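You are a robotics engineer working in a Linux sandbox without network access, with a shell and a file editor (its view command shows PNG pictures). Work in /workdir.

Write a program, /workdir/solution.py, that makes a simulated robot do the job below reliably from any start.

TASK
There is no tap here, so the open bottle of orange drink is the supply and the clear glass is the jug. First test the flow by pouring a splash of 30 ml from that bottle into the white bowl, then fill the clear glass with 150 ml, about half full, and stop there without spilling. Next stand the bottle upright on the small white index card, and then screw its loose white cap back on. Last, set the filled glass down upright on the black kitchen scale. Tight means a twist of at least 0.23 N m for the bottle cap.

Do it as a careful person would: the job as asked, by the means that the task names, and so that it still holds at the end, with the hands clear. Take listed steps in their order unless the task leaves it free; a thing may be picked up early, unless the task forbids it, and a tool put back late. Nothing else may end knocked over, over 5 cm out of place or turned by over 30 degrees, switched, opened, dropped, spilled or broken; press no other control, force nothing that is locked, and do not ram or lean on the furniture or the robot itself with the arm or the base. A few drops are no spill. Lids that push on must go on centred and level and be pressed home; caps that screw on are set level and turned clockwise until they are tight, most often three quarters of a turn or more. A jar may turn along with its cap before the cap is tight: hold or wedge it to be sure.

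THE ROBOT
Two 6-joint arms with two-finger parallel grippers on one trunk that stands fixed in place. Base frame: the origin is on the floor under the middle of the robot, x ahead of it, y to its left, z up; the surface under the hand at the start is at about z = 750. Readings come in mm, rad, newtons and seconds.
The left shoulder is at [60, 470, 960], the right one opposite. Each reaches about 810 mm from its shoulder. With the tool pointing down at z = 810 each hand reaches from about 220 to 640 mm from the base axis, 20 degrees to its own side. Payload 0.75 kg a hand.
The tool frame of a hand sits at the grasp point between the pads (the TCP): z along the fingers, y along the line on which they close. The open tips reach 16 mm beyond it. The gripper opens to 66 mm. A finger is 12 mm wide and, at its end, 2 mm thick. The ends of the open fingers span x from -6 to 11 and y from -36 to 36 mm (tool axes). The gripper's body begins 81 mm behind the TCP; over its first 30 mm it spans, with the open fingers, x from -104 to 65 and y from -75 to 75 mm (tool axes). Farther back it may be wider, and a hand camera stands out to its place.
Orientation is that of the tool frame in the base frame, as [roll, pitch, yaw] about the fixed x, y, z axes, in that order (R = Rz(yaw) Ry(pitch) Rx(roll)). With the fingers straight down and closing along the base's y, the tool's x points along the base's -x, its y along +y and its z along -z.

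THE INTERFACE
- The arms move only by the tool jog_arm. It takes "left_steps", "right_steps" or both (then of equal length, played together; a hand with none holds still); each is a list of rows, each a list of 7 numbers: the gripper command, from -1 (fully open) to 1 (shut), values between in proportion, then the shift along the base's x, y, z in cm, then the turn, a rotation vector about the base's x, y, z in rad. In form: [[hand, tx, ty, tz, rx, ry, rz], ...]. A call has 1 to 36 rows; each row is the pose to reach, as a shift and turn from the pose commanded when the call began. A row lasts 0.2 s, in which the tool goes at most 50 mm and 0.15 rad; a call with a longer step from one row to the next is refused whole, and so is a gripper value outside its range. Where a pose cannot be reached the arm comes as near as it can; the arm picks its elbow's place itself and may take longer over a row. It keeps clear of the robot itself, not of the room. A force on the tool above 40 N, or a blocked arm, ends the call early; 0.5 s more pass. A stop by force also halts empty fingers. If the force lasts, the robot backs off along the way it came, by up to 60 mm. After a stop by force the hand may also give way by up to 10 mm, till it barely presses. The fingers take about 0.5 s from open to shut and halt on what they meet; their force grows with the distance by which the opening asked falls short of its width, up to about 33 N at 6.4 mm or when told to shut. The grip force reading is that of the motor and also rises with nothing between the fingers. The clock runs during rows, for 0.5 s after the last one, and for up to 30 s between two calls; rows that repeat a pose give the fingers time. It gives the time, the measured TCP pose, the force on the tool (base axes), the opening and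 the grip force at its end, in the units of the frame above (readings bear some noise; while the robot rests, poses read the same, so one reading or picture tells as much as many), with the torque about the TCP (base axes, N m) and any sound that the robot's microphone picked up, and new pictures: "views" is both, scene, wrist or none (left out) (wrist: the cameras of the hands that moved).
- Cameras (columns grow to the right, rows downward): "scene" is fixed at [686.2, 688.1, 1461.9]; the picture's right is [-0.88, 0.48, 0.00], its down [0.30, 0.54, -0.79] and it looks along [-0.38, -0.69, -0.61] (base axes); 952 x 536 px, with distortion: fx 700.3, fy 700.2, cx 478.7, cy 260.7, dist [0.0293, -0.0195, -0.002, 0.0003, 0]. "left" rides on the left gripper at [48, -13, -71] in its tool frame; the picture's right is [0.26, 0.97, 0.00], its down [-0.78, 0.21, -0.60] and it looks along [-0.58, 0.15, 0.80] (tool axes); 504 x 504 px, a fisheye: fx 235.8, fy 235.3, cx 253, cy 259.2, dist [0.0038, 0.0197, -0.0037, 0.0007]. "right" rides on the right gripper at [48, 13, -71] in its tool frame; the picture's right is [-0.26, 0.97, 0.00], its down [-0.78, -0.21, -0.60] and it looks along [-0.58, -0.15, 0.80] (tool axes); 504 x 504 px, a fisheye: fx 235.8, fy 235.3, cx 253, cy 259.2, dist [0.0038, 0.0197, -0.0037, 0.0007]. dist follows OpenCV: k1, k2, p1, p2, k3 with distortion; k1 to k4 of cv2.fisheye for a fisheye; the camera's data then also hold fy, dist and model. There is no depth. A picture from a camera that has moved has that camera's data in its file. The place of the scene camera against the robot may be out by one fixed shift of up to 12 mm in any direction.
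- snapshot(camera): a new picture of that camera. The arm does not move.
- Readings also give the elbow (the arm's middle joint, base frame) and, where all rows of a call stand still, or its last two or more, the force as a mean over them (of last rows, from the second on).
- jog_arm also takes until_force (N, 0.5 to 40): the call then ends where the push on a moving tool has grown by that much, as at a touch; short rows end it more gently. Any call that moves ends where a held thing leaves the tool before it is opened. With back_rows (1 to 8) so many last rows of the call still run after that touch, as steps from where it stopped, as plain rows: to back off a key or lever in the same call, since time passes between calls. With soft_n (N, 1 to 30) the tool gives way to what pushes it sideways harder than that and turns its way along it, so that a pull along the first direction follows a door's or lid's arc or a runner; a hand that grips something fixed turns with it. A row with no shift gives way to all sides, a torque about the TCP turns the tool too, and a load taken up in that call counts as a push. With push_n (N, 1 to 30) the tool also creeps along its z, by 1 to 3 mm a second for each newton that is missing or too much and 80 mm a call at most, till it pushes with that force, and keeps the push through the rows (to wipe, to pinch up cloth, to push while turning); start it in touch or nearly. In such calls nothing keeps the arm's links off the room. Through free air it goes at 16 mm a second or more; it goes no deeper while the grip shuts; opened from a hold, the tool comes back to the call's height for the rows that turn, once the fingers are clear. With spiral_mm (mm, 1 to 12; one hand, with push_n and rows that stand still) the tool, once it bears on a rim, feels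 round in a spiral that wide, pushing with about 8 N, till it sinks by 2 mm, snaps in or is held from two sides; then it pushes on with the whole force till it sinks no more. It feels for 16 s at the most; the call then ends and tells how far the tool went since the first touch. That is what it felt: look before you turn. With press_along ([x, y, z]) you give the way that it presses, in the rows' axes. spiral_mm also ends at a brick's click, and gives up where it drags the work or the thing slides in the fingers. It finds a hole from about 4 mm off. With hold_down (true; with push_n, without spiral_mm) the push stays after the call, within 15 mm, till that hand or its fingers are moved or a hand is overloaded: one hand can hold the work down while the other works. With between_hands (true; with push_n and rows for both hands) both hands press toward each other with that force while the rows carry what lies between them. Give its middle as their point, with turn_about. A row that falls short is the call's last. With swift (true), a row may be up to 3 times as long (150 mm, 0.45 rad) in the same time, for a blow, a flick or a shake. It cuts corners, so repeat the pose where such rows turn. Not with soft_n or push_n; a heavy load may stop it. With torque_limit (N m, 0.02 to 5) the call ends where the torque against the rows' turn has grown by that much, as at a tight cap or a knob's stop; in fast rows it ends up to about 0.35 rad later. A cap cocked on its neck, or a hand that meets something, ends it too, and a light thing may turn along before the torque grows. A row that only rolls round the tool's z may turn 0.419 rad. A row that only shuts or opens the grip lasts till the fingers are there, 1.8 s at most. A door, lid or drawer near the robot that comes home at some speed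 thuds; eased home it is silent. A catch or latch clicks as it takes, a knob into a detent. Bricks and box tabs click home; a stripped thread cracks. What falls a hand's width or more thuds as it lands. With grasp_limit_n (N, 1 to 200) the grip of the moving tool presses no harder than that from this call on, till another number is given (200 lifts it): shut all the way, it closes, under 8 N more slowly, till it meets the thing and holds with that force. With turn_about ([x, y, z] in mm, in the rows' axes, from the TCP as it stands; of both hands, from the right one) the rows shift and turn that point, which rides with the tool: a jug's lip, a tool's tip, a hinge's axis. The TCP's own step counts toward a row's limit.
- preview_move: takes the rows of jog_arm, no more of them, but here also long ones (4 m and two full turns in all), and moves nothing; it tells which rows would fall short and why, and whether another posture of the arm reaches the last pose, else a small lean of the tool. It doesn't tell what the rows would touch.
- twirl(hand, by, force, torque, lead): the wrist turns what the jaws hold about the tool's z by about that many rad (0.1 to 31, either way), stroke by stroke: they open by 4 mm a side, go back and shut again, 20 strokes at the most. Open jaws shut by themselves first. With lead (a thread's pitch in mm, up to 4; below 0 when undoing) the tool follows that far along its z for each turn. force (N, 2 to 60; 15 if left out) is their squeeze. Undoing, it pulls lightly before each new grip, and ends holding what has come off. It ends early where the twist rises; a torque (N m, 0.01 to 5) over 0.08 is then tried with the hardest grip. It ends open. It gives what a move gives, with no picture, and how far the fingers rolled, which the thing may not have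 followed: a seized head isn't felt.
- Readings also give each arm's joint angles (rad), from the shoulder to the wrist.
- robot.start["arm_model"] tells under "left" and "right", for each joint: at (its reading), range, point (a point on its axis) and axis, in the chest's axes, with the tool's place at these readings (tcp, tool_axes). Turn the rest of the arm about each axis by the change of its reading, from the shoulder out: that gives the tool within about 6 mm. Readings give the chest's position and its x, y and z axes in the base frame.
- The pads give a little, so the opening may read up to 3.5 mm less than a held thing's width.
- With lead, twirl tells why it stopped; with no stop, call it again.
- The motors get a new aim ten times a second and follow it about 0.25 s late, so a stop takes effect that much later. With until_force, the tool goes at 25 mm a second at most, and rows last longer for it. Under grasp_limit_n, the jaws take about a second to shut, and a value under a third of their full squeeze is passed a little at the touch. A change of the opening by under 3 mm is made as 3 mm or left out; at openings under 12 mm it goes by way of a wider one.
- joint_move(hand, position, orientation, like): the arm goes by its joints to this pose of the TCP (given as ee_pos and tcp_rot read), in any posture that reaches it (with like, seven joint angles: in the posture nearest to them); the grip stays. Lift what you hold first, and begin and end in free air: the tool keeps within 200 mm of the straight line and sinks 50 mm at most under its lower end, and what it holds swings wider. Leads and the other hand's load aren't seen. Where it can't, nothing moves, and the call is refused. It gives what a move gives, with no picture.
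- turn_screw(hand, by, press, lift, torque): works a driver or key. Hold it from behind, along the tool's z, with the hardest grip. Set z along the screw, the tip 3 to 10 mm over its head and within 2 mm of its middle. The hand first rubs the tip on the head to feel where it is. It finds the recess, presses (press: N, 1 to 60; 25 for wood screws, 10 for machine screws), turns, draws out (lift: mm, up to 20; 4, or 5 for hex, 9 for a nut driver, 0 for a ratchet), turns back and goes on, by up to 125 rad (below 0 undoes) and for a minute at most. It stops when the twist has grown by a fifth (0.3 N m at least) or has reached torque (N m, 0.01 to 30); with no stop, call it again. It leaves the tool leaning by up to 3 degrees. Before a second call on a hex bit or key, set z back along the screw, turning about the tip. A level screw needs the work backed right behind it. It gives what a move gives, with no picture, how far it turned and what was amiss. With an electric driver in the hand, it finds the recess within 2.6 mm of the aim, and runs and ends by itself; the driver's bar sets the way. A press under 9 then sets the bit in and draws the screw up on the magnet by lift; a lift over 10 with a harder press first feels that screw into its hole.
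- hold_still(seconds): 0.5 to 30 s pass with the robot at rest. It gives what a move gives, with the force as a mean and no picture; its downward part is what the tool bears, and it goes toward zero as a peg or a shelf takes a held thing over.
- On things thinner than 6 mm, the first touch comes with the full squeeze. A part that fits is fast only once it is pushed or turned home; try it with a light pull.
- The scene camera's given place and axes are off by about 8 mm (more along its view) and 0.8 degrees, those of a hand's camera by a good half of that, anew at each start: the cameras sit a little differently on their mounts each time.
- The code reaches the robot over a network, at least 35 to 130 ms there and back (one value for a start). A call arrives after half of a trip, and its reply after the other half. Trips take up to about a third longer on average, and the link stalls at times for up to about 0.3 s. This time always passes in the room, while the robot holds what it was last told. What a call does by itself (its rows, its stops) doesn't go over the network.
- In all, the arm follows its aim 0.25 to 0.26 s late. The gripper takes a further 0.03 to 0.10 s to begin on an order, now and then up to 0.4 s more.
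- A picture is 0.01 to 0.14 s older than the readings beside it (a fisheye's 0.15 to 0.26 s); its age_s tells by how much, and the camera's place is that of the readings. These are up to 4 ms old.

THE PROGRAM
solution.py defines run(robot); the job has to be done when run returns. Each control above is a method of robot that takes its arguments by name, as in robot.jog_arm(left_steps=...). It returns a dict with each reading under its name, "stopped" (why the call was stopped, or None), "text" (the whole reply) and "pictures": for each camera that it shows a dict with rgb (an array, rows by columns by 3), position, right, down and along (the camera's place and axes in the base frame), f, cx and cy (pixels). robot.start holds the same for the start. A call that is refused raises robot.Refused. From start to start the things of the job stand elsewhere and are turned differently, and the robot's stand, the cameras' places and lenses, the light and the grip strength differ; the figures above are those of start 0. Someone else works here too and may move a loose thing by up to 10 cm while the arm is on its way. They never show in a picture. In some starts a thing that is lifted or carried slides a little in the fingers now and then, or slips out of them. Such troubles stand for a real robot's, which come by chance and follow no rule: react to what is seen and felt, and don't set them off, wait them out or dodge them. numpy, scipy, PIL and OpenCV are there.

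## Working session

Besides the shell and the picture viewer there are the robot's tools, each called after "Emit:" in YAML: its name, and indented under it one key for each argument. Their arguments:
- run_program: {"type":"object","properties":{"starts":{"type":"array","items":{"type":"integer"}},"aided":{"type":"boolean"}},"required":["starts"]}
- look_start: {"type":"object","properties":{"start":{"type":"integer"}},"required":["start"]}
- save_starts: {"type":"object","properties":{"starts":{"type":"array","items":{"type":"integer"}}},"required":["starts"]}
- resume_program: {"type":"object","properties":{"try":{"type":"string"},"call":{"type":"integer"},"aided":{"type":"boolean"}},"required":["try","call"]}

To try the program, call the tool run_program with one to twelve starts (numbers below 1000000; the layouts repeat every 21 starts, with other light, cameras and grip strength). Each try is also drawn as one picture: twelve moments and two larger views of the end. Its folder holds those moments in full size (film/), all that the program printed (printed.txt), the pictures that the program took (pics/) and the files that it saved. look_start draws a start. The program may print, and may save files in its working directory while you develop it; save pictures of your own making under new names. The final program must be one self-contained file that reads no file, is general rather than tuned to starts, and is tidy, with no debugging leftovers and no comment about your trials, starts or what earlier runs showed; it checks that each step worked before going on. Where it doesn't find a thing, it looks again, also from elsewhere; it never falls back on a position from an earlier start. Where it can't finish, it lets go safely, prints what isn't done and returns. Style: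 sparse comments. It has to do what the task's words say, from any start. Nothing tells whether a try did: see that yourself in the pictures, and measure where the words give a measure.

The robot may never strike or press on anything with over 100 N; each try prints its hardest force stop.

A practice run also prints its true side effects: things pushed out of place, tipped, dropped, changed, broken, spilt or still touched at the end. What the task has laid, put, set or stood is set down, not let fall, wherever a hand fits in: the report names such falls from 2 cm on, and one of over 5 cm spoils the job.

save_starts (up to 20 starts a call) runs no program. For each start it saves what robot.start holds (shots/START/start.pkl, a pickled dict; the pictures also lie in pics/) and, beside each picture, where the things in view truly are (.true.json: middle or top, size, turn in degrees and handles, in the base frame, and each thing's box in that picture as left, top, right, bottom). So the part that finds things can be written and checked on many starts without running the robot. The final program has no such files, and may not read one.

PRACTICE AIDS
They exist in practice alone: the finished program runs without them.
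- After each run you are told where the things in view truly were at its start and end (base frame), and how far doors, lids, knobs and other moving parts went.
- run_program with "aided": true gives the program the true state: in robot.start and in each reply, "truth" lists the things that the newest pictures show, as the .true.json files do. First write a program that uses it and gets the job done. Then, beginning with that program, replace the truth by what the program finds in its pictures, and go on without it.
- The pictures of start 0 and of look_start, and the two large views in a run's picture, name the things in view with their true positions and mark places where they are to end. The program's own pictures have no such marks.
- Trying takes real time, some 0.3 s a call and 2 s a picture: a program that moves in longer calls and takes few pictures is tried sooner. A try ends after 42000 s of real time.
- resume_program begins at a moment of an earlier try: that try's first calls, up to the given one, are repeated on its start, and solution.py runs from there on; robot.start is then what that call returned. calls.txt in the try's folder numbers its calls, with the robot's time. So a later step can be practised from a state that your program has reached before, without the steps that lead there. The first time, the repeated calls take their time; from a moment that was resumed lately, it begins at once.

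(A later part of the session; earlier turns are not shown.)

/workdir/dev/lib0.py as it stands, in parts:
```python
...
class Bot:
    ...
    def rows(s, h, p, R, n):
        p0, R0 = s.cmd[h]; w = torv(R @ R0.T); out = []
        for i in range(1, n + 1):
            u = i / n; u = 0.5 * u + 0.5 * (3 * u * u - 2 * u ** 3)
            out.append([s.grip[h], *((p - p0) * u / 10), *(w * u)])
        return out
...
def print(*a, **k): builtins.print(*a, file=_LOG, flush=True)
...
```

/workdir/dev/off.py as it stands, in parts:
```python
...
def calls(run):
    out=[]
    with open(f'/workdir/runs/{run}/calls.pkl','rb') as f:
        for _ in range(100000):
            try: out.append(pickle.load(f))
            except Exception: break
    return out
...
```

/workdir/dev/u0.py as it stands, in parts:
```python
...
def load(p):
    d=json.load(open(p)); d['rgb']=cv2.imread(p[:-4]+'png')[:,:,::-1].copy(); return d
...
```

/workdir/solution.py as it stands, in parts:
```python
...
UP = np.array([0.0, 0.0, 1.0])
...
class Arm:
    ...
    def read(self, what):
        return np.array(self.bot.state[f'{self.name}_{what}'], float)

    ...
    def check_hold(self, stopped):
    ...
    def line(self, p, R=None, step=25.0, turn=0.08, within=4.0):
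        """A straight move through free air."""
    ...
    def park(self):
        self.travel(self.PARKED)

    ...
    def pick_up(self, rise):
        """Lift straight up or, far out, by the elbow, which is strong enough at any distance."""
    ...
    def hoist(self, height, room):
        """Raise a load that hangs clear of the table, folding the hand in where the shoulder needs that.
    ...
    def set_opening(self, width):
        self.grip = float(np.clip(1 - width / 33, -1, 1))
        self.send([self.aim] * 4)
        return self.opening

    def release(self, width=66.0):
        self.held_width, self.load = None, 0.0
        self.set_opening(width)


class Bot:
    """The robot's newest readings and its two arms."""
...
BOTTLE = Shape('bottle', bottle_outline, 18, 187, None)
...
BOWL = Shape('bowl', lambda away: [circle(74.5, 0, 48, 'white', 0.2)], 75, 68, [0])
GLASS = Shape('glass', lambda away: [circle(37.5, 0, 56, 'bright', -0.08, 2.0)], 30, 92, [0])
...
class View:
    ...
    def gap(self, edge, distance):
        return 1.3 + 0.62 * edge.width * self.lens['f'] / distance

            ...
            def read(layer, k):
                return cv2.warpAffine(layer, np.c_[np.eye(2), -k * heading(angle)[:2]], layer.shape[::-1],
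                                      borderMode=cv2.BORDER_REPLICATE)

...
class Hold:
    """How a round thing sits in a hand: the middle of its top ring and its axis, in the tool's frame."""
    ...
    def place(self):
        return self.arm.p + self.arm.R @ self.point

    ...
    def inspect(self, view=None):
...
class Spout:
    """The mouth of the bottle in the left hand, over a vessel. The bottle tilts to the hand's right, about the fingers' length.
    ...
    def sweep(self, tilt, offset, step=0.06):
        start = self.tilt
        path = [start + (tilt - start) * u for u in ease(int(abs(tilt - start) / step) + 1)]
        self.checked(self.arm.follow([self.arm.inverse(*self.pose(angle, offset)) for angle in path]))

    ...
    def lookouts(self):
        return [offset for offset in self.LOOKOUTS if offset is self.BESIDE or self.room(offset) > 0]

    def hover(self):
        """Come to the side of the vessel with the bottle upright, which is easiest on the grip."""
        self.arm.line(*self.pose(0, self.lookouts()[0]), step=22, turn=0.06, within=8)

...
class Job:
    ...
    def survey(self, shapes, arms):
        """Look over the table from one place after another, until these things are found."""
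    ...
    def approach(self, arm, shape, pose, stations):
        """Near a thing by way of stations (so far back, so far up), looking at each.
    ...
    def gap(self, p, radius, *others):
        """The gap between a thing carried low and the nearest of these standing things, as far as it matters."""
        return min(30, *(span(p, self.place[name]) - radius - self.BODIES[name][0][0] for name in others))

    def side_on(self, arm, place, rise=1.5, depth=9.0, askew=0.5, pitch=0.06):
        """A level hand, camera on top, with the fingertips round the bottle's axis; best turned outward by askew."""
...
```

```bash
cd /workdir; for d in runs/028_* runs/031_* runs/032_* runs/033_start8 runs/033_start109 runs/033_start64; do echo "## $d"; [ -f $d/log.txt ] && head -c 2600 $d/log.txt; done
```

```text
## runs/028_start0
  find survey bottle 0.87 [477.    3.1 933. ] up [0.2 1.5] d 231.72
  find survey bowl 0.96 [378.8 303.7 821.3] up [-0.2  0.3] d 89.7
  find survey glass 0.94 [486.9 121.3 847.9] up [0.5 2.6] d 122.71
  find  bottle 0.8 [496.2  18.3 933.5] up [-1.7 -0.9] d 24.53
  find  bottle 0.83 [497.3  16.9 938.7] up [-0.4 -1.2] d 1.79
  find  bottle 0.85 [496.1  16.5 939.8] up [-1.3 -1.6] d 1.24
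set_opening[0]  32.1 l [489.3  20.  942.7] F [-2, 1, -2] Tz 0.1 g 34.8 bottle[488,10,852]y-11t0
  held  bottle 0.76 at [-3.4  0.6  7.7] axis [57.2  0.5 -3. ]
pick_up[42]  34.8 l [490.4  17.8 984.3] F [0, -1, -14] Tz 0.03 g 34.8 bottle[490,9,894]y-11t0
hoist[1060]  37.8 l [ 489.    22.1 1060.4] F [0, 0, -14] Tz 0.1 g 34.8 bottle[489,12,969]y-10t1
  held  bottle 0.76 at [-3.1  0.5  7.2] axis [57.3 -0.1 -2.2]
VAR 9 0.06 point [-3.1  0.5  7.2] w 34.8 34.8 g 32.4 tilt 61 21:20,+0.0,0 20:20,+0.0,-1 19:20,+0.0,0 18:20,+0.0,-1 17:18,+0.7,1 16:18,+0.7,1 15:18,+1.1,3
  held put_back bottle 0.72 at [-5.4  1.1  7.6] axis [57.2 -2.6 -2.9]
lower[910] True 77.4 l [486.4  19.4 944.3] F [-2, 6, 3] Tz -0.01 g 34.8 bottle[485,9,852]y-9t1
set_opening[45]  79.8 l [486.4  19.4 944.3] F [0, 2, 0] Tz 0.07 g 44.8 bottle[484,8,852]y-9t0
set_opening[66]  81.4 l [486.5  19.6 944.7] F [0, 1, 1] Tz 0.04 g 65.9 bottle[484,8,852]y-9t0
  find  bottle 0.84 [491.6  17.3 934.5] up [-1.3 -0.9] d 4.56
  find  bottle 0.79 [492.8  16.7 938.2] up [-0.4 -0.8] d 1.28
  find  bottle 0.79 [491.   14.9 940.1] up [-1.1 -0.4] d 2.52
set_opening[0]  95.8 l [486.2  15.2 942.1] F [1, 0, 1] Tz -0.02 g 36.3 bottle[484,7,852]y-8t0
  held  bottle 0.76 at [-1.9  0.4  5.7] axis [57.2  1.6 -3.2]
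pick_up[42]  98.5 l [487.   13.  986.9] F [-2, 2, -15] Tz 0.07 g 34.8 bottle[484,4,895]y-8t1
hoist[1060]  101.5 l [ 486.6   15.8 1061.1] F [-1, 0, -14] Tz 0.07 g 34.8 bottle[484,6,970]y-7t1
  held  bottle 0.76 at [-3.3  0.3  4.7] axis [57.1  0.9 -4.4]
VAR 4 0.06 point [-3.3  0.3  4.7] w 36.3 34.8 g 31.6 tilt 61 21:20,+0.0,0 20:21,+0.0,0 19:20,+0.0,0 18:20,+0.0,0 17:18,+0.3,2 16:19,+0.3,2 15:16,+1.8,10
  held put_back bottle 0.73 at [-8.6  1.3  4.9] axis [57.  -4.6 -4.2]
lower[914] True 141.9 l [485.9  15.7 949.7] F [-4, 6, 0] Tz -0.0 g 35.1 bottle[480,6,853]y-7t2
set_opening[45]  144.3 l [485.9  15.7 949.7] F [-1, 3, 1] Tz -0.04 g 45.1 bottle[477,5,852]y-7t0
set_opening[66]  145.9 l [486.1  15.3 949.2] F [0, 2, 1] Tz -0.02 g 65.9 bottle[477,5,852]y-7t0
  find  bottle 0.87 [480.   10.1 930.3] up [-1.8 -0.4] d 11.97
  find  bottle 0.83 [483.9  10.3 935.8] up [-2.1 -1.6] d 3.83
  find  bottle 0.86 [483.   11.1 938.9] up [-0.7 -0.7] d 1.17
set_## runs/028_start12
  find survey bottle 0.85 [512.6 -27.6 932. ] up [-0.6 -0.5] d 270.51
  find survey bowl 1.0 [347.5 253.7 819. ] up [0.6 0.5] d 85.87
  find survey glass 0.81 [500.  114.  848.6] up [-0.9 -0. ] d 135.49
  find  bottle 0.81 [475.7 -39.8 936.5] up [-0.5  4.7] d 38.95
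  find  bottle 0.84 [477.1 -38.4 941.1] up [1.6 4.4] d 2.02
  find  bottle 0.79 [476.9 -36.8 941.7] up [-0.   4.6] d 1.58
set_opening[0]  29.7 l [469.8 -33.8 943.3] F [0, 0, 6] Tz -0.04 g 36.0 bottle[481,-28,852]y-91t0
  held  bottle 0.78 at [-2.1  0.2  8.8] axis [57.1 -1.5 -4.3]
pick_up[42]  33.0 l [483.1 -58.5 991.1] F [-4, 6, -10] Tz 0.1 g 34.6 bottle[494,-53,896]y-92t0
stretch[]  39.5 l [ 448.9   -4.8 1058.3] F [5, -8, -2] Tz -0.07 g 34.6 bottle[455,2,963]y-78t3
hoist[1060]  39.5 l [ 448.9   -4.8 1058.3] F [5, -8, -2] Tz -0.07 g 34.6 bottle[455,2,963]y-78t3
  held  bottle 0.75 at [-4.4  0.4  8.9] axis [57.2 -0.7 -3.8]
STOP 53.4  stopped in row 2 (left hand): the held thing left the tool; the commanded pose is now the measured one
TROUBLE Lost  the left hand lost what it held
Traceback (most recent call last):
  File "solution.py", line 1632, in watched
    try: fn(robot)
         ~~^^^^^^^
  File "solution.py", line 1747, in go
    arm.send([arm.aim + [0, 0, 0, 0, 0, .012], arm.aim], grasp_limit_n=limit)
    ~~~~~~~~^^^^^^^^^^^^^^^^^^^^^^^^^^^^^^^^^^^^^^^^^^^^^^^^^^^^^^^^^^^^^^^^^
  File "solution.py", line 1704, in _lsend
    r = _send(self, aims, **o)
  File "solution.py", line 199, in send
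    arm.check_hold(stopped or '')
    ~~~~~~~~~~~~~~^^^^^^^^^^^^^^^
  File "solution.py", line 209, in check_hold
    raise Lost(f'the {self.name} hand lost what it held')
<run_path>.Lost: the left hand lost what it held

real minutes 1.23
## runs/028_start19
stretch[]  6.6 r [ 261.4  -94.3 1094.8] F [1, 1, -8] Tz -0.01 g 66.0 bottle[491,7,852]y-10t0
  find survey bottle 0.86 [511.3   6.9 934.3] up [-0.2  1.6] d 237.44
  find survey bowl 0.83 [400.5 388.9 815.8] up [-0.9  0.2] d 161.6
  find survey glass 0.97 [499.9 148.2 846. ] up [-0.3  2.5] d 107.63
  find  bottle 0.79 [497.   18.8 927.2] up [0.6 3.6] d 18.59
  find  bottle 0.75 [499.2  19.  934.8] up [3.  3.3] d 2.27
  find  bottle 0.76 [497.8  19.5 935.3] up [0.7 3.9] d 1.51
set_opening[0]  35.0 l [490.3  21.9 938.2] F [-5, 11, 6] Tz 0.11 g 35.2 bottle[491,7,852]y-10t0
  held  bottle 0.71 at [-2.9  0.3  8. ] axis [57.1  0.9 -4. ]
pick_up[42]  37.8 l [491.6  21.2 976.4] F [-1, 1, -15] Tz 0.07 g 35.2 bottle[492,7,890]y-9t0
hoist[1060]  41.1 l [ 490.6   22.4 1058.8] F [-1, 0, -15] Tz 0.07 g 35.2 bottle[491,10,973]y-9t0
  held  bottle 0.75 at [-3.9  0.8  9.9] axis [57.2 -0.8 -3.4]
STOP 63.5  stopped in row 2 (left hand): the held thing left the tool; the commanded pose is now the measured one
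TROUBLE Lost  the left hand lost what it held
Traceback (most recent call last):
  File "solution.py", line 1632, in watched
    try: fn(robot)
         ~~^^^^^^^
  File "solution.py", line 1747, in go
    arm.send([arm.aim + [0, 0, 0, 0, 0, .012], arm.aim], grasp_limit_n=limit)
    ~~~~~~~~^^^^^^^^^^^^^^^^^^^^^^^^^^^^^^^^^^^^^^^^^^^^^^^^^^^^^^^^^^^^^^^^^
  File "solution.py", line 1704, in _lsend
    r = _send(self, aims, **o)
  File "solution.py", line 199, in send
    arm.check_hold(stopped or '')
    ~~~~~~~~~~~~~~^^^^^^^^^^^^^^^
  File "solution.py", line 209, in check_hold
    raise Lost(f'the {self.name} hand lost what it held')
<run_path>.Lost: the left hand lost what it held

real minutes 1.43
## runs/028_start2
  find survey bottle 0.86 [493.7 -30.9 930.6] up [0.6 0.2] d 268.59
  find survey bowl 1.0 [342.3 348.1 821.6] up [ 0.5 -0.5] d 147.09
  find survey glass 0.99 [475.9 188.7 845.2] up [-0.4  0.7] d 61.77
  find  bottle 0.85 [502.9 -20.4 939.5] up [-1.4  1.1] d 13.93
  find  bottle 0.83 [502.9 -22.5 942.7] up [-0.8  0.6] d 2.14
  find  bottle 0.77 [500.3 -22.9 945.5] up [-1.3  1. ] d 2.67
set_opening[0]  32.9 l [491.6 -19.5 946.6] F [5, -8, -2] Tz -0.08 g 35.4 bottle[493,-27,852]y31t0
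  held  bottle 0.75 at [-3.   0.4 10.7] axis [57.1 -0.7 -4.3]
pick_up[42]  36.4 l [504.8 -43.6 992. ] F [-2, 3, -15] Tz 0.12 g 35.4 bottle[506,-52,898]y30t0
stretch[]  43.8 l [ 4.7340e+02 -4.0000e-01  1.0625e+03] F [1, -4, 3] Tz -0.05 g 35.4 bottle[476,-11,970]y43t2
hoist[1060]  43.8 l [ 4.7340e+02 -4.0000e-01  1.0625e+03] F [1, -4, 3] Tz -0.05 g 35.4 bottle[476,-11,970]y43t2
  held  bottle 0.79 at [-3.3  0.9 10.9] axis [57.1  0.2 -5. ]
STOP 65.4  stopped in row 2 (left hand): the held thing left the tool; the commanded pose is now the measured one
TROUBLE Lost  the left hand lost what it held
Traceback (most recent call last):
  File "solution.py", line 1632, in watched
    try: fn(robot)
         ~~^^^^^^^
  File "solution.py", line 1747, in go
    arm.send([arm.aim + [0, 0, 0, 0, 0, .012], arm.aim], grasp_limit_n=limit)
    ~~~~~~~~^^^^^^^^^^^^^^^^^^^^^^^^^^^^^^^^^^^^^^^^^^^^^^^^^^^^^^^^^^^^^^^^^
  File "solution.py", line 1704, in _lsend
    r = _send(self, aims, **o)
  File "solution.py", line 199, in send
    arm.check_hold(stopped or '')
    ~~~~~~~~~~~~~~^^^^^^^^^^^^^^^
  File "solution.py", line 209, in check_hold
    raise Lost(f'the {self.name} hand lost what it held')
<run_path>.Lost: the left hand lost what it held

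real minutes 2.12
## runs/028_start20
  find survey bottle 0.87 [492.  -36.2 936.6] up [0.9 4.2] d 273.31
  find survey bowl 1.0 [373.3 245.  825.5] up [0.3 1.8] d 58.7
  find survey glass 0.89 [503.2  88.4 849.4] up [1.1 4.8] d 159.38
  find  bottle 0.84 [509.   -3.9 927.1] up [2.5 0.5] d 36.54
  find  bottle 0.83 [511.4  -4.1 932.2] up [2.5 0.3] d 2.41
  find  bottle 0.79 [509.9  -7.7 932.9] up [1.5 0.8] d 3.84
set_opening[0]  33.6 l [501.5  -6.7 936.1] F [-6, 9, 4] Tz -0.08 g 35.0 bottle[496,-30,852]y-4t1
  held  bottle 0.77 at [-4.1  0.3  8.8] axis [57.2  1.  -2.9]
pick_up[42]  36.2 l [501.2  -7.2 976.6] F [-1, 1, -15] Tz 0.05 g 35.0 bottle[495,-29,892]y-4t1
hoist[1060]  39.3 l [ 500.7   -5.3 1060.7] F [-1, 3, -13] Tz 0.06 g 35.0 bottle[497,-24,977]y-2t1
  held  bottle 0.76 at [-4.2  0.7  8.5] axis [57.2  1.4 -2.9]
STOP 60.8  stopped in row 2 (left hand): the held thing left the tool; the commanded pose is now the measured one
TROUBLE Lost  the left hand lost what it held
Traceback (most recent call last):
  File "solution.py", line 1632, in watched
    try: fn(robot)
         ~~^^^^^^^
  File "solution.py", line 1747, in go
    arm.send([arm.aim + [0, 0, 0, 0, 0, .012], arm.aim], grasp_limit_n=limit)
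    ~~~~~~~~^^^^^^^^^^^^^^^^^^^^^^^^^^^^^^^^^^^^^^^^^^^^^^^^^^^^^^^^^^^^^^^^^
  File "solution.py", line 1704, in _lsend
    r = _send(self, aims, **o)
  File "solution.py", line 199, in send
    arm.check_hold(stopped or '')
    ~~~~~~~~~~~~~~^^^^^^^^^^^^^^^
  File "solution.py", line 209, in check_hold
    raise Lost(f'the {self.name} hand lost what it held')
<run_path>.Lost: the left hand lost what it held

real minutes 1.21
## runs/031_start109
## runs/032_start109
## runs/033_start8
  find survey bottle 0.82 [494.3 -99.3 935.3] up [-1.5  0.6] d 335.54
  find survey bowl 0.93 [388.1 312.9 821. ] up [-0.4 -0.7] d 92.93
  find survey glass 0.67 [490.3  29.8 846.6] up [0.  1.4] d 209.1
  find survey glass 0.92 [499.4  -3.2 837.3] up [0.  2.9] d 97.04
  find take_bottle bottle 0.79 [506.5 -92.3 932.8] up [0.5 0.8] d 14.16
  find take_bottle bottle 0.84 [505.3 -93.5 936.4] up [ 0.5 -0.8] d 1.74
  find take_bottle bottle 0.8 [503.7 -93.8 936.2] up [-0.2  0.6] d 1.62
set_opening[0]  32.9 l [496.2 -90.4 940.3] F [-8, 16, 7] Tz -0.08 g 35.3 bottle[499,-96,852]y-2t0
  held take_bottle bottle 0.75 at [-3.6  0.8  8.9] axis [57.1  2.  -4.1]
pick_up[42]  36.3 l [ 504.6 -109.   989.5] F [-2, 5, -10] Tz 0.08 g 35.3 bottle[508,-115,901]y-2t1
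  held take_bottle bottle 0.75 at [-4.   0.7  8.9] axis [57.1  0.7 -4. ]
stretch[]  48.5 l [ 312.3    6.4 1063.9] F [2, -20, -10] Tz -0.0 g 35.3 bottle[314,0,975]y29t3
hoist[1060]  48.5 l [ 312.3    6.4 1063.9] F [2, -20, -10] Tz -0.0 g 35.3 bottle[314,0,975]y29t3
  held hoist_bottle bottle 0.79 at [-4.4  0.9  9.9] axis [57.1  1.1 -4.3]
  held  bottle 0.8 at [-4.4  0.7  9.9] axis [57.1  1.2 -4.5]
  held REF bottle 0.76 at [-4.   0.9  9.3] axis [57.2  1.  -3.9]
REF 28 -3.96 0.92 9.3 1.0 0.0 -0.07 N 22.3 bottle[351,368,989]y30t1
ST 30 18.4 0.4 g 0.0 22.3
ST 32 24.95 -0.05 g -0.3 22.0
ST 34 31.47 0.47 g -0.3 21.9
ST 36 37.1 0.1 g -0.3 21.8
ST 38 42.38 0.38 g -0.3 21.8
ST 40 48.28 1.28 g -0.3 22.1
ST 42 54.61 1.61 g -0.3 21.8
ST 44 60.3 23.3 g 1.0 21.3
STOP 66.2 ST stopped in row 1 (left hand): the held thing left the tool; the commanded pose is now the measured one
TROUBLE Lost ST the left hand lost what it held
set_opening[66]  68.9 l [349.3 342.6 986. ] F [-1, 2, -1] Tz -0.04 g 66.0 bottle[384,580,785]y-7t89
  find survey bottle 0.61 [575.6 102.6 926.1] up [0.1 2.4] d 227.45
  find survey bottle 0.61 [543.7  14.1 923.6] up [2.2 2.1] d 206.62
  find survey bottle 0.53 [571.  220.8 936.4] up [0.8 1.9] d 199.22
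  find survey bottle 0.52 [599.9 225.  926. ] up [2.4 1.4] d 257.02
  find survey bottle 0.5 [557.  -50.2 931.7] up [-0.4 -4.1] d 307.66
  find survey bottle 0.49 [591.1 286.5 941.3] up [-2.7  1.2] d 186.3
TROUBLE Trouble survey the bottle was not found
, line 209, in check_hold
    raise Lost(f'the {self.name} hand lost what it held')
<run_path>.Lost: the left hand lost what it held

During handling of the above exception, another exception occurred:

Traceback (most recent call last):
  File "solution.py", line 1671, in watched
    try: fn(robot)
         ~~^^^^^^^
  File "solution.py", line 1798, in go
    ## runs/033_start109
set_opening[0]  31.6 l [543.2 -84.1 949.4] F [-9, 14, 7] Tz 0.06 g 35.5 bottle[561,-69,852]y2t0
  held take_bottle bottle 0.76 at [-3.8  0.6  8.7] axis [57.1  1.8 -4.7]
pick_up[42]  34.7 l [547.6 -99.2 989.1] F [0, 1, -15] Tz 0.1 g 35.3 bottle[566,-85,891]y1t1
  held take_bottle bottle 0.77 at [-4.7  0.7  9.5] axis [57.1  0.4 -4.9]
STOP 37.1 hoist_bottle stopped in row 8 (left hand): the force on the tool passed its limit at 40 N (the readings are from after the 
stretch[]  50.6 l [ 378.9  134.5 1062.9] F [1, -4, 1] Tz -0.07 g 35.1 bottle[380,152,959]y66t3
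hoist[1060]  50.6 l [ 378.9  134.5 1062.9] F [1, -4, 1] Tz -0.07 g 35.1 bottle[380,152,959]y66t3
  held hoist_bottle bottle 0.74 at [-4.   0.6  8.1] axis [56.7  0.3 -8.4]
  held  bottle 0.73 at [-4.7  0.4  9.2] axis [56.6  0.4 -8.9]
  held REF bottle 0.72 at [-3.8  0.7  8. ] axis [56.5 -0.1 -9.8]
REF 32 -3.84 0.68 7.98 0.99 -0.0 -0.17 N 21.3 bottle[426,298,978]y18t5
ST 34 19.28 4.28 g -0.1 20.4
ST 36 25.62 4.62 g -0.1 20.4
ST 38 30.85 4.85 g -0.1 20.9
ST 40 36.63 4.63 g -0.1 20.5
ST 42 42.66 4.66 g -0.1 20.5
ST 44 48.49 5.49 g 0.0 20.6
ST 46 54.03 7.03 g 0.2 21.2
ST 48 60.24 7.24 g 0.4 22.4
STOP 67.6 ST stopped in row 3 (left hand): the held thing left the tool; the commanded pose is now the measured one
TROUBLE Lost ST the left hand lost what it held
set_opening[66]  69.4 l [426.  297.9 976.2] F [-1, 0, 2] Tz -0.02 g 65.7 bottle[380,335,785]y122t89
  find survey bottle 0.62 [581.3 123.3 950.8] up [-3.5 -1.1] d 247.57
  find survey bottle 0.6 [574.   81.6 938.9] up [-2.6  3.2] d 280.53
  find survey bottle 0.57 [681.5 226.  930. ] up [4.  0.5] d 290.8
  find survey bottle 0.54 [576.8 211.3 936.8] up [ 2.  -2.4] d 230.24
  find survey bottle 0.56 [597.7 125.8 935.3] up [-4.1 -0. ] d 197.46
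  find survey bottle 0.51 [388.8 330.3 922.6] up [ 3. -4.] d 64.56
TROUBLE Trouble survey the bottle was not found
, line 209, in check_hold
    raise Lost(f'the {self.name} hand lost what it held')
<run_path>.Lost: the left hand lost what it held

During handling of the above exception, another exception occurred:

Traceback (most recent call last):
  File "solution.py", line 1671, in watched
    try:## runs/033_start64
set_opening[0]  36.5 l [500.6 -85.2 935.7] F [-1, 1, -1] Tz 0.03 g 38.7 bottle[503,-94,852]y81t0
  held take_bottle bottle 0.78 at [0.9 0.4 9.7] axis [57.1 -0.  -4.2]
pick_up[42]  39.6 l [ 509.6 -105.   987.6] F [-6, 10, -10] Tz 0.08 g 34.6 bottle[512,-113,898]y80t1
  held take_bottle bottle 0.72 at [-4.4  0.4  9.8] axis [57.2 -0.5 -2.4]
stretch[]  51.1 l [ 320.1    3.8 1065.1] F [2, -15, -10] Tz -0.04 g 34.6 bottle[322,-3,977]y111t3
hoist[1060]  51.1 l [ 320.1    3.8 1065.1] F [2, -15, -10] Tz -0.04 g 34.6 bottle[322,-3,977]y111t3
  held hoist_bottle bottle 0.75 at [-5.2  0.6 11. ] axis [57.1  0.1 -4.3]
  held  bottle 0.76 at [-5.1  0.5 10.8] axis [57.1  0.1 -4.4]
  held REF bottle 0.73 at [-3.9  1.1  9.6] axis [57.1  1.8 -3.9]
REF 32 -3.9 1.06 9.57 1.0 0.0 -0.07 N 26.9 bottle[352,342,994]y110t2
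ST 34 18.28 1.28 g 0.0 26.3
ST 36 24.92 0.92 g 0.0 26.5
ST 38 31.13 1.13 g 0.0 27.2
ST 40 36.91 0.91 g 0.0 26.8
ST 42 42.99 0.99 g 0.0 26.7
ST 44 48.5 1.5 g 0.0 27.0
ST 46 54.66 1.66 g 0.0 26.3
ST 48 58.96 0.96 g 0.0 27.1
ST 50 65.18 6.18 g 0.6 27.2
STOP 71.9 ST stopped in row 2 (left hand): the held thing left the tool; the commanded pose is now the measured one
LV 69 67.44 -21.56 g -34.6 21.6
  held put_back bottle 0.2 at [3.7 5.3 7.4] axis [57.2 -0.  -3.8]
TROUBLE Lost put_back the left hand lost what it held
set_opening[66]  94.4 l [499.5 -86.6 980.8] F [0, 0, -1] Tz 0.04 g 66.0 bottle[247,371,785]y153t89
  find take_bottle bottle 0.47 [ 620.4 -198.8  955.5] up [-2.   0.2] d 156.09
  find survey bottle 0.53 [660.4 -43.8 935.4] up [-6.4 -1.2] d 261.61
y = self.bot.call('jog_arm', **{f'{self.name}_steps': steps})
  File "solution.py", line 1752, in _c3
    def _c3(self, control, **a): NCALL.append(0); return _c2(self, control, **a)
                                                         ~~~^^^^^^^^^^^^^^^^^^^^
  File "solution.py", line 1652, in _logged
    r = _call(self, control, **a); _truth(r)
  File "solution.py", line 405, in call
    reply = getattr(self.robot, control)(**arguments)
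    return self._answe
```

```bash
cd /workdir; d=$(ls -d runs/028_* | head -1); awk '/---- dev harness/{f=1} f' $d/solution.py | tail -n +34
```

```text
    f = getattr(cls, name)
    def g(self, *a, **k):
        old = TAG[0]; TAG[0] = name
        try: return f(self, *a, **k)
        finally: TAG[0] = old
    setattr(cls, name, g)
for _n in ('survey', 'take_bottle', 'hoist_bottle', 'put_back', 'stand_bottle', 'onto_card', 'take_cap', 'hold_bottle', 'seat_cap', 'tighten_cap', 'take_glass', 'onto_scale', 'weigh_glass', 'pour', 'hands_off', 'cap_bottle', 'watch_glass', 'overlook_glass', 'draw_card'):
    if hasattr(Job, _n): _wrap(Job, _n)
_find = View.find
def _lfind(self, shape, near, radius):
    s = _find(self, shape, near, radius)
    log('  find', TAG[0], shape.name, *(['none'] if s is None else [s.score, s.level, 'up', np.degrees(s.up[:2]), 'd', span(s.level, near)]))
    return s
View.find = _lfind
_held = View.held
def _lheld(self, shape, place, up, lean, *a):
    s = _held(self, shape, place, up, lean, *a); R = self.R
    log('  held', TAG[0], shape.name, s.score, 'at', R.T @ (s.place - self.tcp), 'axis', np.degrees(R.T @ s.up))
    return s
View.held = _lheld
_view = Eye.view
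def _lview(self, picture):
    v = _view(self, picture); v.R = self.arm.R; return v
Eye.view = _lview
for _n in ('set_opening', 'lower', 'stretch', 'hoist', 'pick_up'):
    def _mk(name, f):
        def g(self, *a, **k):
            r = f(self, *a, **k); show(self, f'{name}{[round(float(x)) for x in a if isinstance(x, (int, float))]} {r if name == "lower" else ""}', *WATCH); return r
        return g
    setattr(Arm, _n, _mk(_n, getattr(Arm, _n)))
WATCH = ['bottle']

_on = Job.over_neck
def _lon(self, R):
    z = _on(self, R); log('  ring-cap', z - self.hold.place, 'true', true('bottle') + [0, 0, 77.5] - true('cap')); return z
Job.over_neck = _lon
_lw = Arm.lower
def _llw(self, *a):
    r = _lw(self, *a)
    if TAG[0] == 'seat_cap': log('  LANDED')
    return r
Arm.lower = _llw
_rx = Arm.relax
def _lrx(self):
    _rx(self)
    if TAG[0] == 'seat_cap':
        R = self.R; F = np.array([np.cross(R[:, 1], UP), R[:, 1]]); log('  relaxed z', JOB[0].hold.place[2], 'true', F @ (true('bottle') - true('cap')), told('cap', 'bottle'))
Arm.relax = _lrx
_dc = Job.draw_card
def _ldc(self):
    a, ya = true('card'), TRUTH[NAMES['card']]['yaw']; far = span(self.place['card'], self.left.shoulder); _dc(self)
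    log('DRAW far', far, 'true', span(a, self.left.shoulder), '->', span(true('card'), self.left.shoulder), 'moved', true('card') - a, 'yaw', TRUTH[NAMES['card']]['yaw'] - ya)
Job.draw_card = _ldc
_oc = Job.on_card
def _loc(self):
    s = _oc(self); log('  on_card', s, self.place['bottle'] - self.place['card'], 'true', true('bottle') - true('card')); return s
Job.on_card = _loc
_tc = Job.turn_cap; _tw = Job.twist; TW = []
def _ltw(self):
    t = _tw(self); TW.append(f"{self.turned:.2f}:{t:.2f}({-self.left.read('wrist_torque')[2]:.2f})"); return t
Job.twist = _ltw
def _ltc(self, pose, stroke):
    TW.clear(); r = _tc(self, pose, stroke)
    log('STROKE', r, 'of', stroke, *TW, 'left', self.left.opening, 'F', self.right.read('ft_force'), told('bottle', 'cap')); return r
Job.turn_cap = _ltc
_send = Arm.send
def _lsend(self, aims, **o):
    r = _send(self, aims, **o)
    if r and 'would meet' in r: log('SHORT', TAG[0], r)
    return r
Arm.send = _lsend
_ti = Trouble.__init__
def _lti(self, *a): log('TROUBLE', type(self).__name__, TAG[0], *a); _ti(self, *a)
Trouble.__init__ = _lti
JOB = []; NCALL = []
_c2 = Bot.call
def _c3(self, control, **a): NCALL.append(0); return _c2(self, control, **a)
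Bot.call = _c3
_si = Spout.__init__
def _lsi(self, *a): _si(self, *a); JOB[0].sp = self
Spout.__init__ = _lsi
def _gauged(cls):
    f = cls.__call__
    def g(self):
        old = TAG[0]; TAG[0] = 'G' + cls.__name__[0]; v = f(self); TAG[0] = old; sp = JOB[0].sp; t = TRUTH.get(NAMES['bottle'], {})
        log('  gauge', cls.__name__[0], len(NCALL) - 1, sp.arm.bot.state['t'], 'ml', float(v), 'tilt', np.degrees(sp.tilt), t.get('tilt'), 'g', sp.arm.opening, 'wall', round(time.time() - T0)); return v
    cls.__call__ = g
_gauged(BowlGauge); _gauged(GlassGauge)
def steps(robot, before=None):
    j = Job(robot); JOB[:] = [j]
    for (name, step), watch in zip(j.steps(), (['bottle'], ['bottle', 'card'], ['bottle', 'cap'], ['glass'])):
        WATCH[:] = watch; step(); log('DID', name, j.bot.state['t'], told(*NAMES))
        if 'card' in name: log('STOOD spot', j.spot_on_card() - j.place['card'], 'to_left', j.to_left)
    return j
# how much squeeze does the tilted bottle need, for several grips
VARS = [(4, .06), (8, .35), (-3, .06), (6, .6), (-11, .06), (13, .06)]
def go(robot):
    j = Job(robot); JOB[:] = [j]; arm = j.left
    j.right.park(); j.survey([BOTTLE, BOWL, GLASS], [j.left, j.right])
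    k = int(robot.start['left_ee_pos'][0] * 10) % 6
    for depth, pitch in [(9, .06)] + (VARS[k:] + VARS[:k])[:5]:
        p, R, up = j.approach(arm, BOTTLE, lambda place: j.side_on(arm, place, 1.5, depth, .5, pitch), [(100, 80), (45, 5), (0, 0)])
        arm.line(p, R, within=2); w = arm.set_opening(0)
        hold = j.hold = Hold(j.eyes[arm], BOTTLE, j.place['bottle'], up)
        arm.held_width, arm.load = 30, 4.4
        arm.pick_up(42); arm.hoist(j.CARRY, lambda p: j.gap(p, 36, 'glass', 'bowl')); hold.inspect()
        sp = Spout(hold, BOWL, np.array([430., 190, 818])); arm.line(*sp.pose(0, sp.BESIDE), step=22, turn=.06, within=8)
        w0 = arm.opening; sp.sweep(1.15, sp.BESIDE); arm.send([arm.aim] * 2)
        t0 = TRUTH[NAMES['bottle']]['tilt']; rows = []; g0 = float(arm.read('grip_force'))
        for limit in range(int(min(g0, 27)), 5, -1):
            arm.send([arm.aim + [0, 0, 0, 0, 0, .012], arm.aim], grasp_limit_n=limit)
            lev = t0 - TRUTH[NAMES['bottle']]['tilt']
            rows.append(f"{limit}:{float(arm.read('grip_force')):.0f},{arm.opening - w0:+.1f},{lev:.0f}")
            if lev > 2.5 or arm.opening - w0 > 1.0: break
        log('VAR', depth, pitch, 'point', hold.point, 'w', w, w0, 'g', g0, 'tilt', t0, *rows[-7:])
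        arm.send([arm.aim] * 2, grasp_limit_n=200)
        sp.straighten(); j.put_back()
def run(robot): watched(go, robot, 40)
```

```bash
cd /workdir; grep -E "^VAR|TROUBLE|real" runs/028_start0/log.txt; ls runs | grep 028; for d in runs/028_*; do echo $d; grep -E "^VAR" $d/log.txt; done; python3 - <<'E'
import pickle,glob
import numpy as np
for d in sorted(glob.glob('/workdir/runs/028_*'))+sorted(glob.glob('/workdir/runs/033_*')):
    out=[]
    try:
        f=open(d+'/calls.pkl','rb')
        while True:
            try: e=pickle.load(f)
            except Exception: break
            if 'grasp_limit_n' in e['args']:
                out.append(f"{e['args']['grasp_limit_n']}:{e['left_grip_force']:.1f}/{e['left_grip_width']:.1f}/{e['truth'].get('sports drink bottle',{}).get('tilt')}")
    except FileNotFoundError: pass
    print(d[-12:],*out[:14])
E
for d in runs/033_*; do echo $d $(grep -E "^REF" $d/log.txt | head -1) $(grep -E "^ST " $d/log.txt | tail -3) $(grep -c "held thing left" $d/log.txt); done
```

```text
VAR 9 0.06 point [-3.1  0.5  7.2] w 34.8 34.8 g 32.4 tilt 61 21:20,+0.0,0 20:20,+0.0,-1 19:20,+0.0,0 18:20,+0.0,-1 17:18,+0.7,1 16:18,+0.7,1 15:18,+1.1,3
VAR 4 0.06 point [-3.3  0.3  4.7] w 36.3 34.8 g 31.6 tilt 61 21:20,+0.0,0 20:21,+0.0,0 19:20,+0.0,0 18:20,+0.0,0 17:18,+0.3,2 16:19,+0.3,2 15:16,+1.8,10
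VAR 8 0.35 point [-3.2 -0.1  7.8] w 34.8 34.8 g 33.2 tilt 61 23:20,+0.0,-1 22:21,+0.0,-1 21:20,+0.0,-1 20:20,+0.0,-1 19:20,+0.0,-1 18:21,+0.0,-1 17:19,+0.7,3
VAR -3 0.06 point [-8.   0.7 -2.3] w 37.4 31.8 g 33.6 tilt 62 24:20,+0.0,0 23:20,+0.0,0 22:20,+0.0,0 21:20,+0.0,0 20:20,+0.0,0 19:20,+0.0,0 18:17,+2.2,14
VAR 6 0.6 point [-2.6 -0.5  6.4] w 35.5 35.1 g 31.5 tilt 60 23:20,+0.0,1 22:20,+0.0,0 21:20,+0.0,0 20:20,+0.0,0 19:19,+0.0,0 18:20,+0.0,0 17:19,+0.8,5
VAR -11 0.06 point [ -9.5   0.  -11.3] w 38.5 30.3 g 33.0 tilt 61 24:20,+0.0,0 23:19,+0.0,0 22:21,+0.0,2 21:20,+0.0,2 20:21,+0.0,2 19:21,+0.0,2 18:17,+1.9,12
real minutes 8.93
028_start0
028_start12
028_start19
028_start2
028_start20
runs/028_start0
VAR 9 0.06 point [-3.1  0.5  7.2] w 34.8 34.8 g 32.4 tilt 61 21:20,+0.0,0 20:20,+0.0,-1 19:20,+0.0,0 18:20,+0.0,-1 17:18,+0.7,1 16:18,+0.7,1 15:18,+1.1,3
VAR 4 0.06 point [-3.3  0.3  4.7] w 36.3 34.8 g 31.6 tilt 61 21:20,+0.0,0 20:21,+0.0,0 19:20,+0.0,0 18:20,+0.0,0 17:18,+0.3,2 16:19,+0.3,2 15:16,+1.8,10
VAR 8 0.35 point [-3.2 -0.1  7.8] w 34.8 34.8 g 33.2 tilt 61 23:20,+0.0,-1 22:21,+0.0,-1 21:20,+0.0,-1 20:20,+0.0,-1 19:20,+0.0,-1 18:21,+0.0,-1 17:19,+0.7,3
VAR -3 0.06 point [-8.   0.7 -2.3] w 37.4 31.8 g 33.6 tilt 62 24:20,+0.0,0 23:20,+0.0,0 22:20,+0.0,0 21:20,+0.0,0 20:20,+0.0,0 19:20,+0.0,0 18:17,+2.2,14
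VAR 6 0.6 point [-2.6 -0.5  6.4] w 35.5 35.1 g 31.5 tilt 60 23:20,+0.0,1 22:20,+0.0,0 21:20,+0.0,0 20:20,+0.0,0 19:19,+0.0,0 18:20,+0.0,0 17:19,+0.8,5
VAR -11 0.06 point [ -9.5   0.  -11.3] w 38.5 30.3 g 33.0 tilt 61 24:20,+0.0,0 23:19,+0.0,0 22:21,+0.0,2 21:20,+0.0,2 20:21,+0.0,2 19:21,+0.0,2 18:17,+1.9,12
runs/028_start12
runs/028_start19
runs/028_start2
runs/028_start20
s/028_start0 27:32.3/34.8/61 26:32.2/34.8/62 25:32.3/34.8/62 24:20.4/34.8/61 23:20.3/34.8/61 22:19.9/34.8/61 21:20.0/34.8/61 20:20.5/34.8/62 19:20.2/34.8/61 18:20.3/34.8/62 17:17.7/35.5/60 16:18.4/35.5/60 15:17.8/35.9/58 200:32.1/35.5/58
/028_start12 27:33.0/34.6/69 26:32.9/34.6/69 25:32.2/34.6/69 24:25.7/0.0/89
/028_start19 27:33.3/35.0/67 26:32.7/35.0/67 25:32.9/35.0/67 24:20.3/35.2/67 23:20.1/35.2/67 22:20.7/35.2/67 21:21.4/35.2/67 20:20.9/35.2/67 19:21.0/35.2/67 18:25.8/0.0/103
s/028_start2 27:33.3/35.3/65 26:32.5/35.3/65 25:33.2/35.3/65 24:20.5/35.5/62 23:20.7/35.5/62 22:20.6/35.5/62 21:20.4/35.5/62 20:20.4/35.5/62 19:20.5/35.5/62 18:20.3/35.5/62 17:0.0/9.1/89
/028_start20 27:32.5/35.0/65 26:32.2/35.0/65 25:32.4/35.0/65 24:20.5/35.0/64 23:20.3/35.0/64 22:20.5/35.0/64 21:19.5/35.0/64 20:20.4/35.0/64 19:20.1/35.0/64 18:20.7/35.0/64 17:0.1/12.0/89
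/033_start10 22:22.1/0.0/89 21:22.4/0.0/90 20:21.7/0.0/90 19:21.9/0.0/90 18:21.7/0.0/90 17:21.9/0.0/90 16:21.5/0.0/90 15:22.5/0.0/90 14:22.6/0.0/90 13:22.0/0.0/90 12:21.6/0.0/90 11:22.1/0.0/90 10:22.2/0.0/90 9:21.9/0.0/90
033_start109
/033_start13 22:25.2/0.0/29 200:25.1/0.0/29
/033_start17 22:20.5/35.3/64 21:20.9/35.3/64 20:20.9/35.3/64 19:20.8/35.3/64 18:20.6/35.3/64 17:18.9/36.1/60 200:32.9/35.8/60 22:20.5/35.0/47 21:20.3/35.0/47 20:19.8/35.0/47 19:20.2/35.0/47 18:20.3/35.0/47 17:17.0/35.0/47 16:16.8/35.0/47
s/033_start2 22:20.6/35.4/63 200:32.9/35.3/64 22:20.3/34.7/48 21:19.5/34.7/48 20:19.9/34.7/48 19:20.0/34.7/49 18:20.2/34.7/49 17:16.6/34.7/49 16:16.9/34.7/49 15:16.3/34.7/49 14:0.0/20.9/70 13:21.9/0.0/89 12:21.7/0.0/89 11:21.8/0.0/89
/033_start20 22:20.4/34.7/65 21:20.4/34.7/65 20:20.9/34.7/65 19:20.1/34.7/65 18:20.6/34.7/65 17:11.6/35.8/46 200:25.9/0.0/34
s/033_start6 22:21.1/35.0/64 21:21.0/35.0/64 20:21.2/35.0/64 19:20.5/35.0/64 18:0.0/1.0/54 200:25.5/0.0/54
/033_start64 22:27.1/35.2/60 21:27.2/35.2/60 20:0.1/0.0/87 19:20.9/0.0/89 18:21.3/0.0/89 17:21.0/0.0/89 16:21.1/0.0/89 15:20.8/0.0/89 14:21.3/0.0/89 13:21.4/0.0/89 12:21.9/0.0/89 11:20.9/0.0/89 10:22.0/0.0/89 9:21.1/0.0/89
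s/033_start8
runs/033_start10 REF 27 -3.96 0.7 7.98 1.0 -0.0 -0.08 N 30.6 bottle[394,346,975]y40t4 ST 41 54.16 1.16 g 0.0 31.0 ST 43 60.15 1.15 g 0.0 31.1 ST 45 65.86 0.86 g 0.0 30.7 1
runs/033_start109 REF 32 -3.84 0.68 7.98 0.99 -0.0 -0.17 N 21.3 bottle[426,298,978]y18t5 ST 44 48.49 5.49 g 0.0 20.6 ST 46 54.03 7.03 g 0.2 21.2 ST 48 60.24 7.24 g 0.4 22.4 1
runs/033_start13 REF 26 -7.12 0.45 11.29 1.0 0.0 -0.04 N 31.7 bottle[383,413,986]y33t4 ST 40 54.5 3.5 g 0.0 32.1 ST 42 60.21 3.21 g 0.0 32.1 ST 44 65.69 3.69 g 0.0 32.3 1
runs/033_start17 REF 36 -4.37 0.83 9.74 1.0 -0.0 -0.08 N 32.0 bottle[351,465,972]y38t6 ST 178 48.78 1.78 g 0.0 33.3 ST 180 54.16 2.16 g 0.0 33.2 ST 182 60.24 1.24 g 0.0 32.5 0
runs/033_start2 REF 27 -4.16 1.34 10.78 1.0 0.0 -0.08 N 33.2 bottle[301,357,973]y78t2 ST 91 36.63 -0.37 g 0.0 32.7 ST 93 43.31 0.31 g 0.0 33.0 ST 95 47.96 -0.04 g 0.0 32.4 1
runs/033_start20 REF 26 -3.87 1.15 7.68 1.0 0.0 -0.09 N 33.0 bottle[360,295,1001]y8t3 ST 40 54.6 -1.4 g 0.0 33.5 ST 42 60.01 -0.99 g 0.0 33.1 ST 44 64.75 -0.25 g 0.0 33.1 1
runs/033_start6 REF 29 -4.67 0.43 6.73 0.99 -0.0 -0.13 N 29.0 bottle[362,360,980]y-145t2 ST 87 53.99 -0.01 g -0.7 28.6 ST 89 58.99 -0.01 g -0.7 28.6 ST 91 65.57 -0.43 g -0.7 29.1 1
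runs/033_start64 REF 32 -3.9 1.06 9.57 1.0 0.0 -0.07 N 26.9 bottle[352,342,994]y110t2 ST 46 54.66 1.66 g 0.0 26.3 ST 48 58.96 0.96 g 0.0 27.1 ST 50 65.18 6.18 g 0.6 27.2 1
runs/033_start8 REF 28 -3.96 0.92 9.3 1.0 0.0 -0.07 N 22.3 bottle[351,368,989]y30t1 ST 40 48.28 1.28 g -0.3 22.1 ST 42 54.61 1.61 g -0.3 21.8 ST 44 60.3 23.3 g 1.0 21.3 1
```

```bash
cd /workdir
cat > dev/x1.py <<'E'


_job = run
def run(robot):
    if 'truth' not in robot.start:
        return _job(robot)
    out = open('log.txt', 'w')
    T = {}
    def note(r):
        for t in r.get('truth') or []:
            if t['centre'][0] < 720 or t['name'] != 'sports drink bottle': T[t['name']] = t
    note(robot.start)
    call = Bot.call
    def logged(self, control, **a):
        r = call(self, control, **a); note(r); return r
    Bot.call = logged
    def log(*a): print(*[np.round(x, 1) if isinstance(x, np.ndarray) else round(x, 1) if isinstance(x, float) else x for x in a], file=out, flush=True)
    j = Job(robot); arm = j.left
    tilt = lambda: T['sports drink bottle'].get('tilt')
    try:
        j.right.park(); j.survey([BOTTLE, BOWL, GLASS], [j.left, j.right])
        def pose(place):
            R = j.side_on(arm, place, 1.5, DEPTH, .5, PITCH)[1]
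            return UP * HIGH - R @ [5.5, 0, DEPTH], R
        for _ in range(3):
            try:
                p, R, up = j.approach(arm, BOTTLE, pose, [(100, 80), (45, 5), (0, 0)])
                arm.line(p, R, within=2); w = arm.set_opening(0)
                hold = j.hold = Hold(j.eyes[arm], BOTTLE, j.place['bottle'], up)
                log('grip', w, float(arm.read('grip_force')), hold.point)
                arm.held_width, arm.load = 30, 4.4
                arm.pick_up(42); break
            except Lost:
                arm.release(); arm.line(arm.p + UP * 50)
        arm.hoist(j.CARRY, lambda p: j.gap(p, 36, 'glass', 'bowl')); hold.inspect()
        sp = Spout(hold, BOWL, j.place['bowl']); sp.hover(); hold.inspect()
        log('held', arm.opening, 'N', float(arm.read('grip_force')), hold.point, np.degrees(hold.axis), 'true tilt', tilt())
        w0 = arm.opening; off = sp.lookouts()[0]; rows = []
        try:
            for a in (0.7, 0.85, 0.95, 1.05, 1.15):
                sp.sweep(a, off); rows.append(f'{np.degrees(sp.tilt):.0f}/{tilt()}{arm.opening - w0:+.1f}')
            for amp in (0.03, 0.06, 0.09, 0.12, 0.15, 0.18, 0.21, 0.24, 0.27):
                arm.bot.call('jog_arm', left_steps=[[1, 0, 0, 0, *(arm.R[:, 2] * -u * amp).tolist()] for u in (1, 0, 1, 0, 0)])
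                arm.check_hold(''); rows.append(f'a{amp}/{tilt()}{arm.opening - w0:+.1f}')
            rows.append('HELD')
        except Trouble as t:
            rows.append(f'LOST {np.degrees(sp.tilt):.0f}')
        log(*rows)
    except Exception as t:
        log('ERR', repr(t))
E
cat > dev/x.sh <<'E'
cd /workdir; (cat old/sol35.py; printf '\n\nDEPTH, PITCH, HIGH = %s, %s, %s\n' $1 $2 $3; cat dev/x1.py) > solution.py; python3 -m py_compile solution.py && echo built
E
sh dev/x.sh 9 0.06 7
```

```text
built
```

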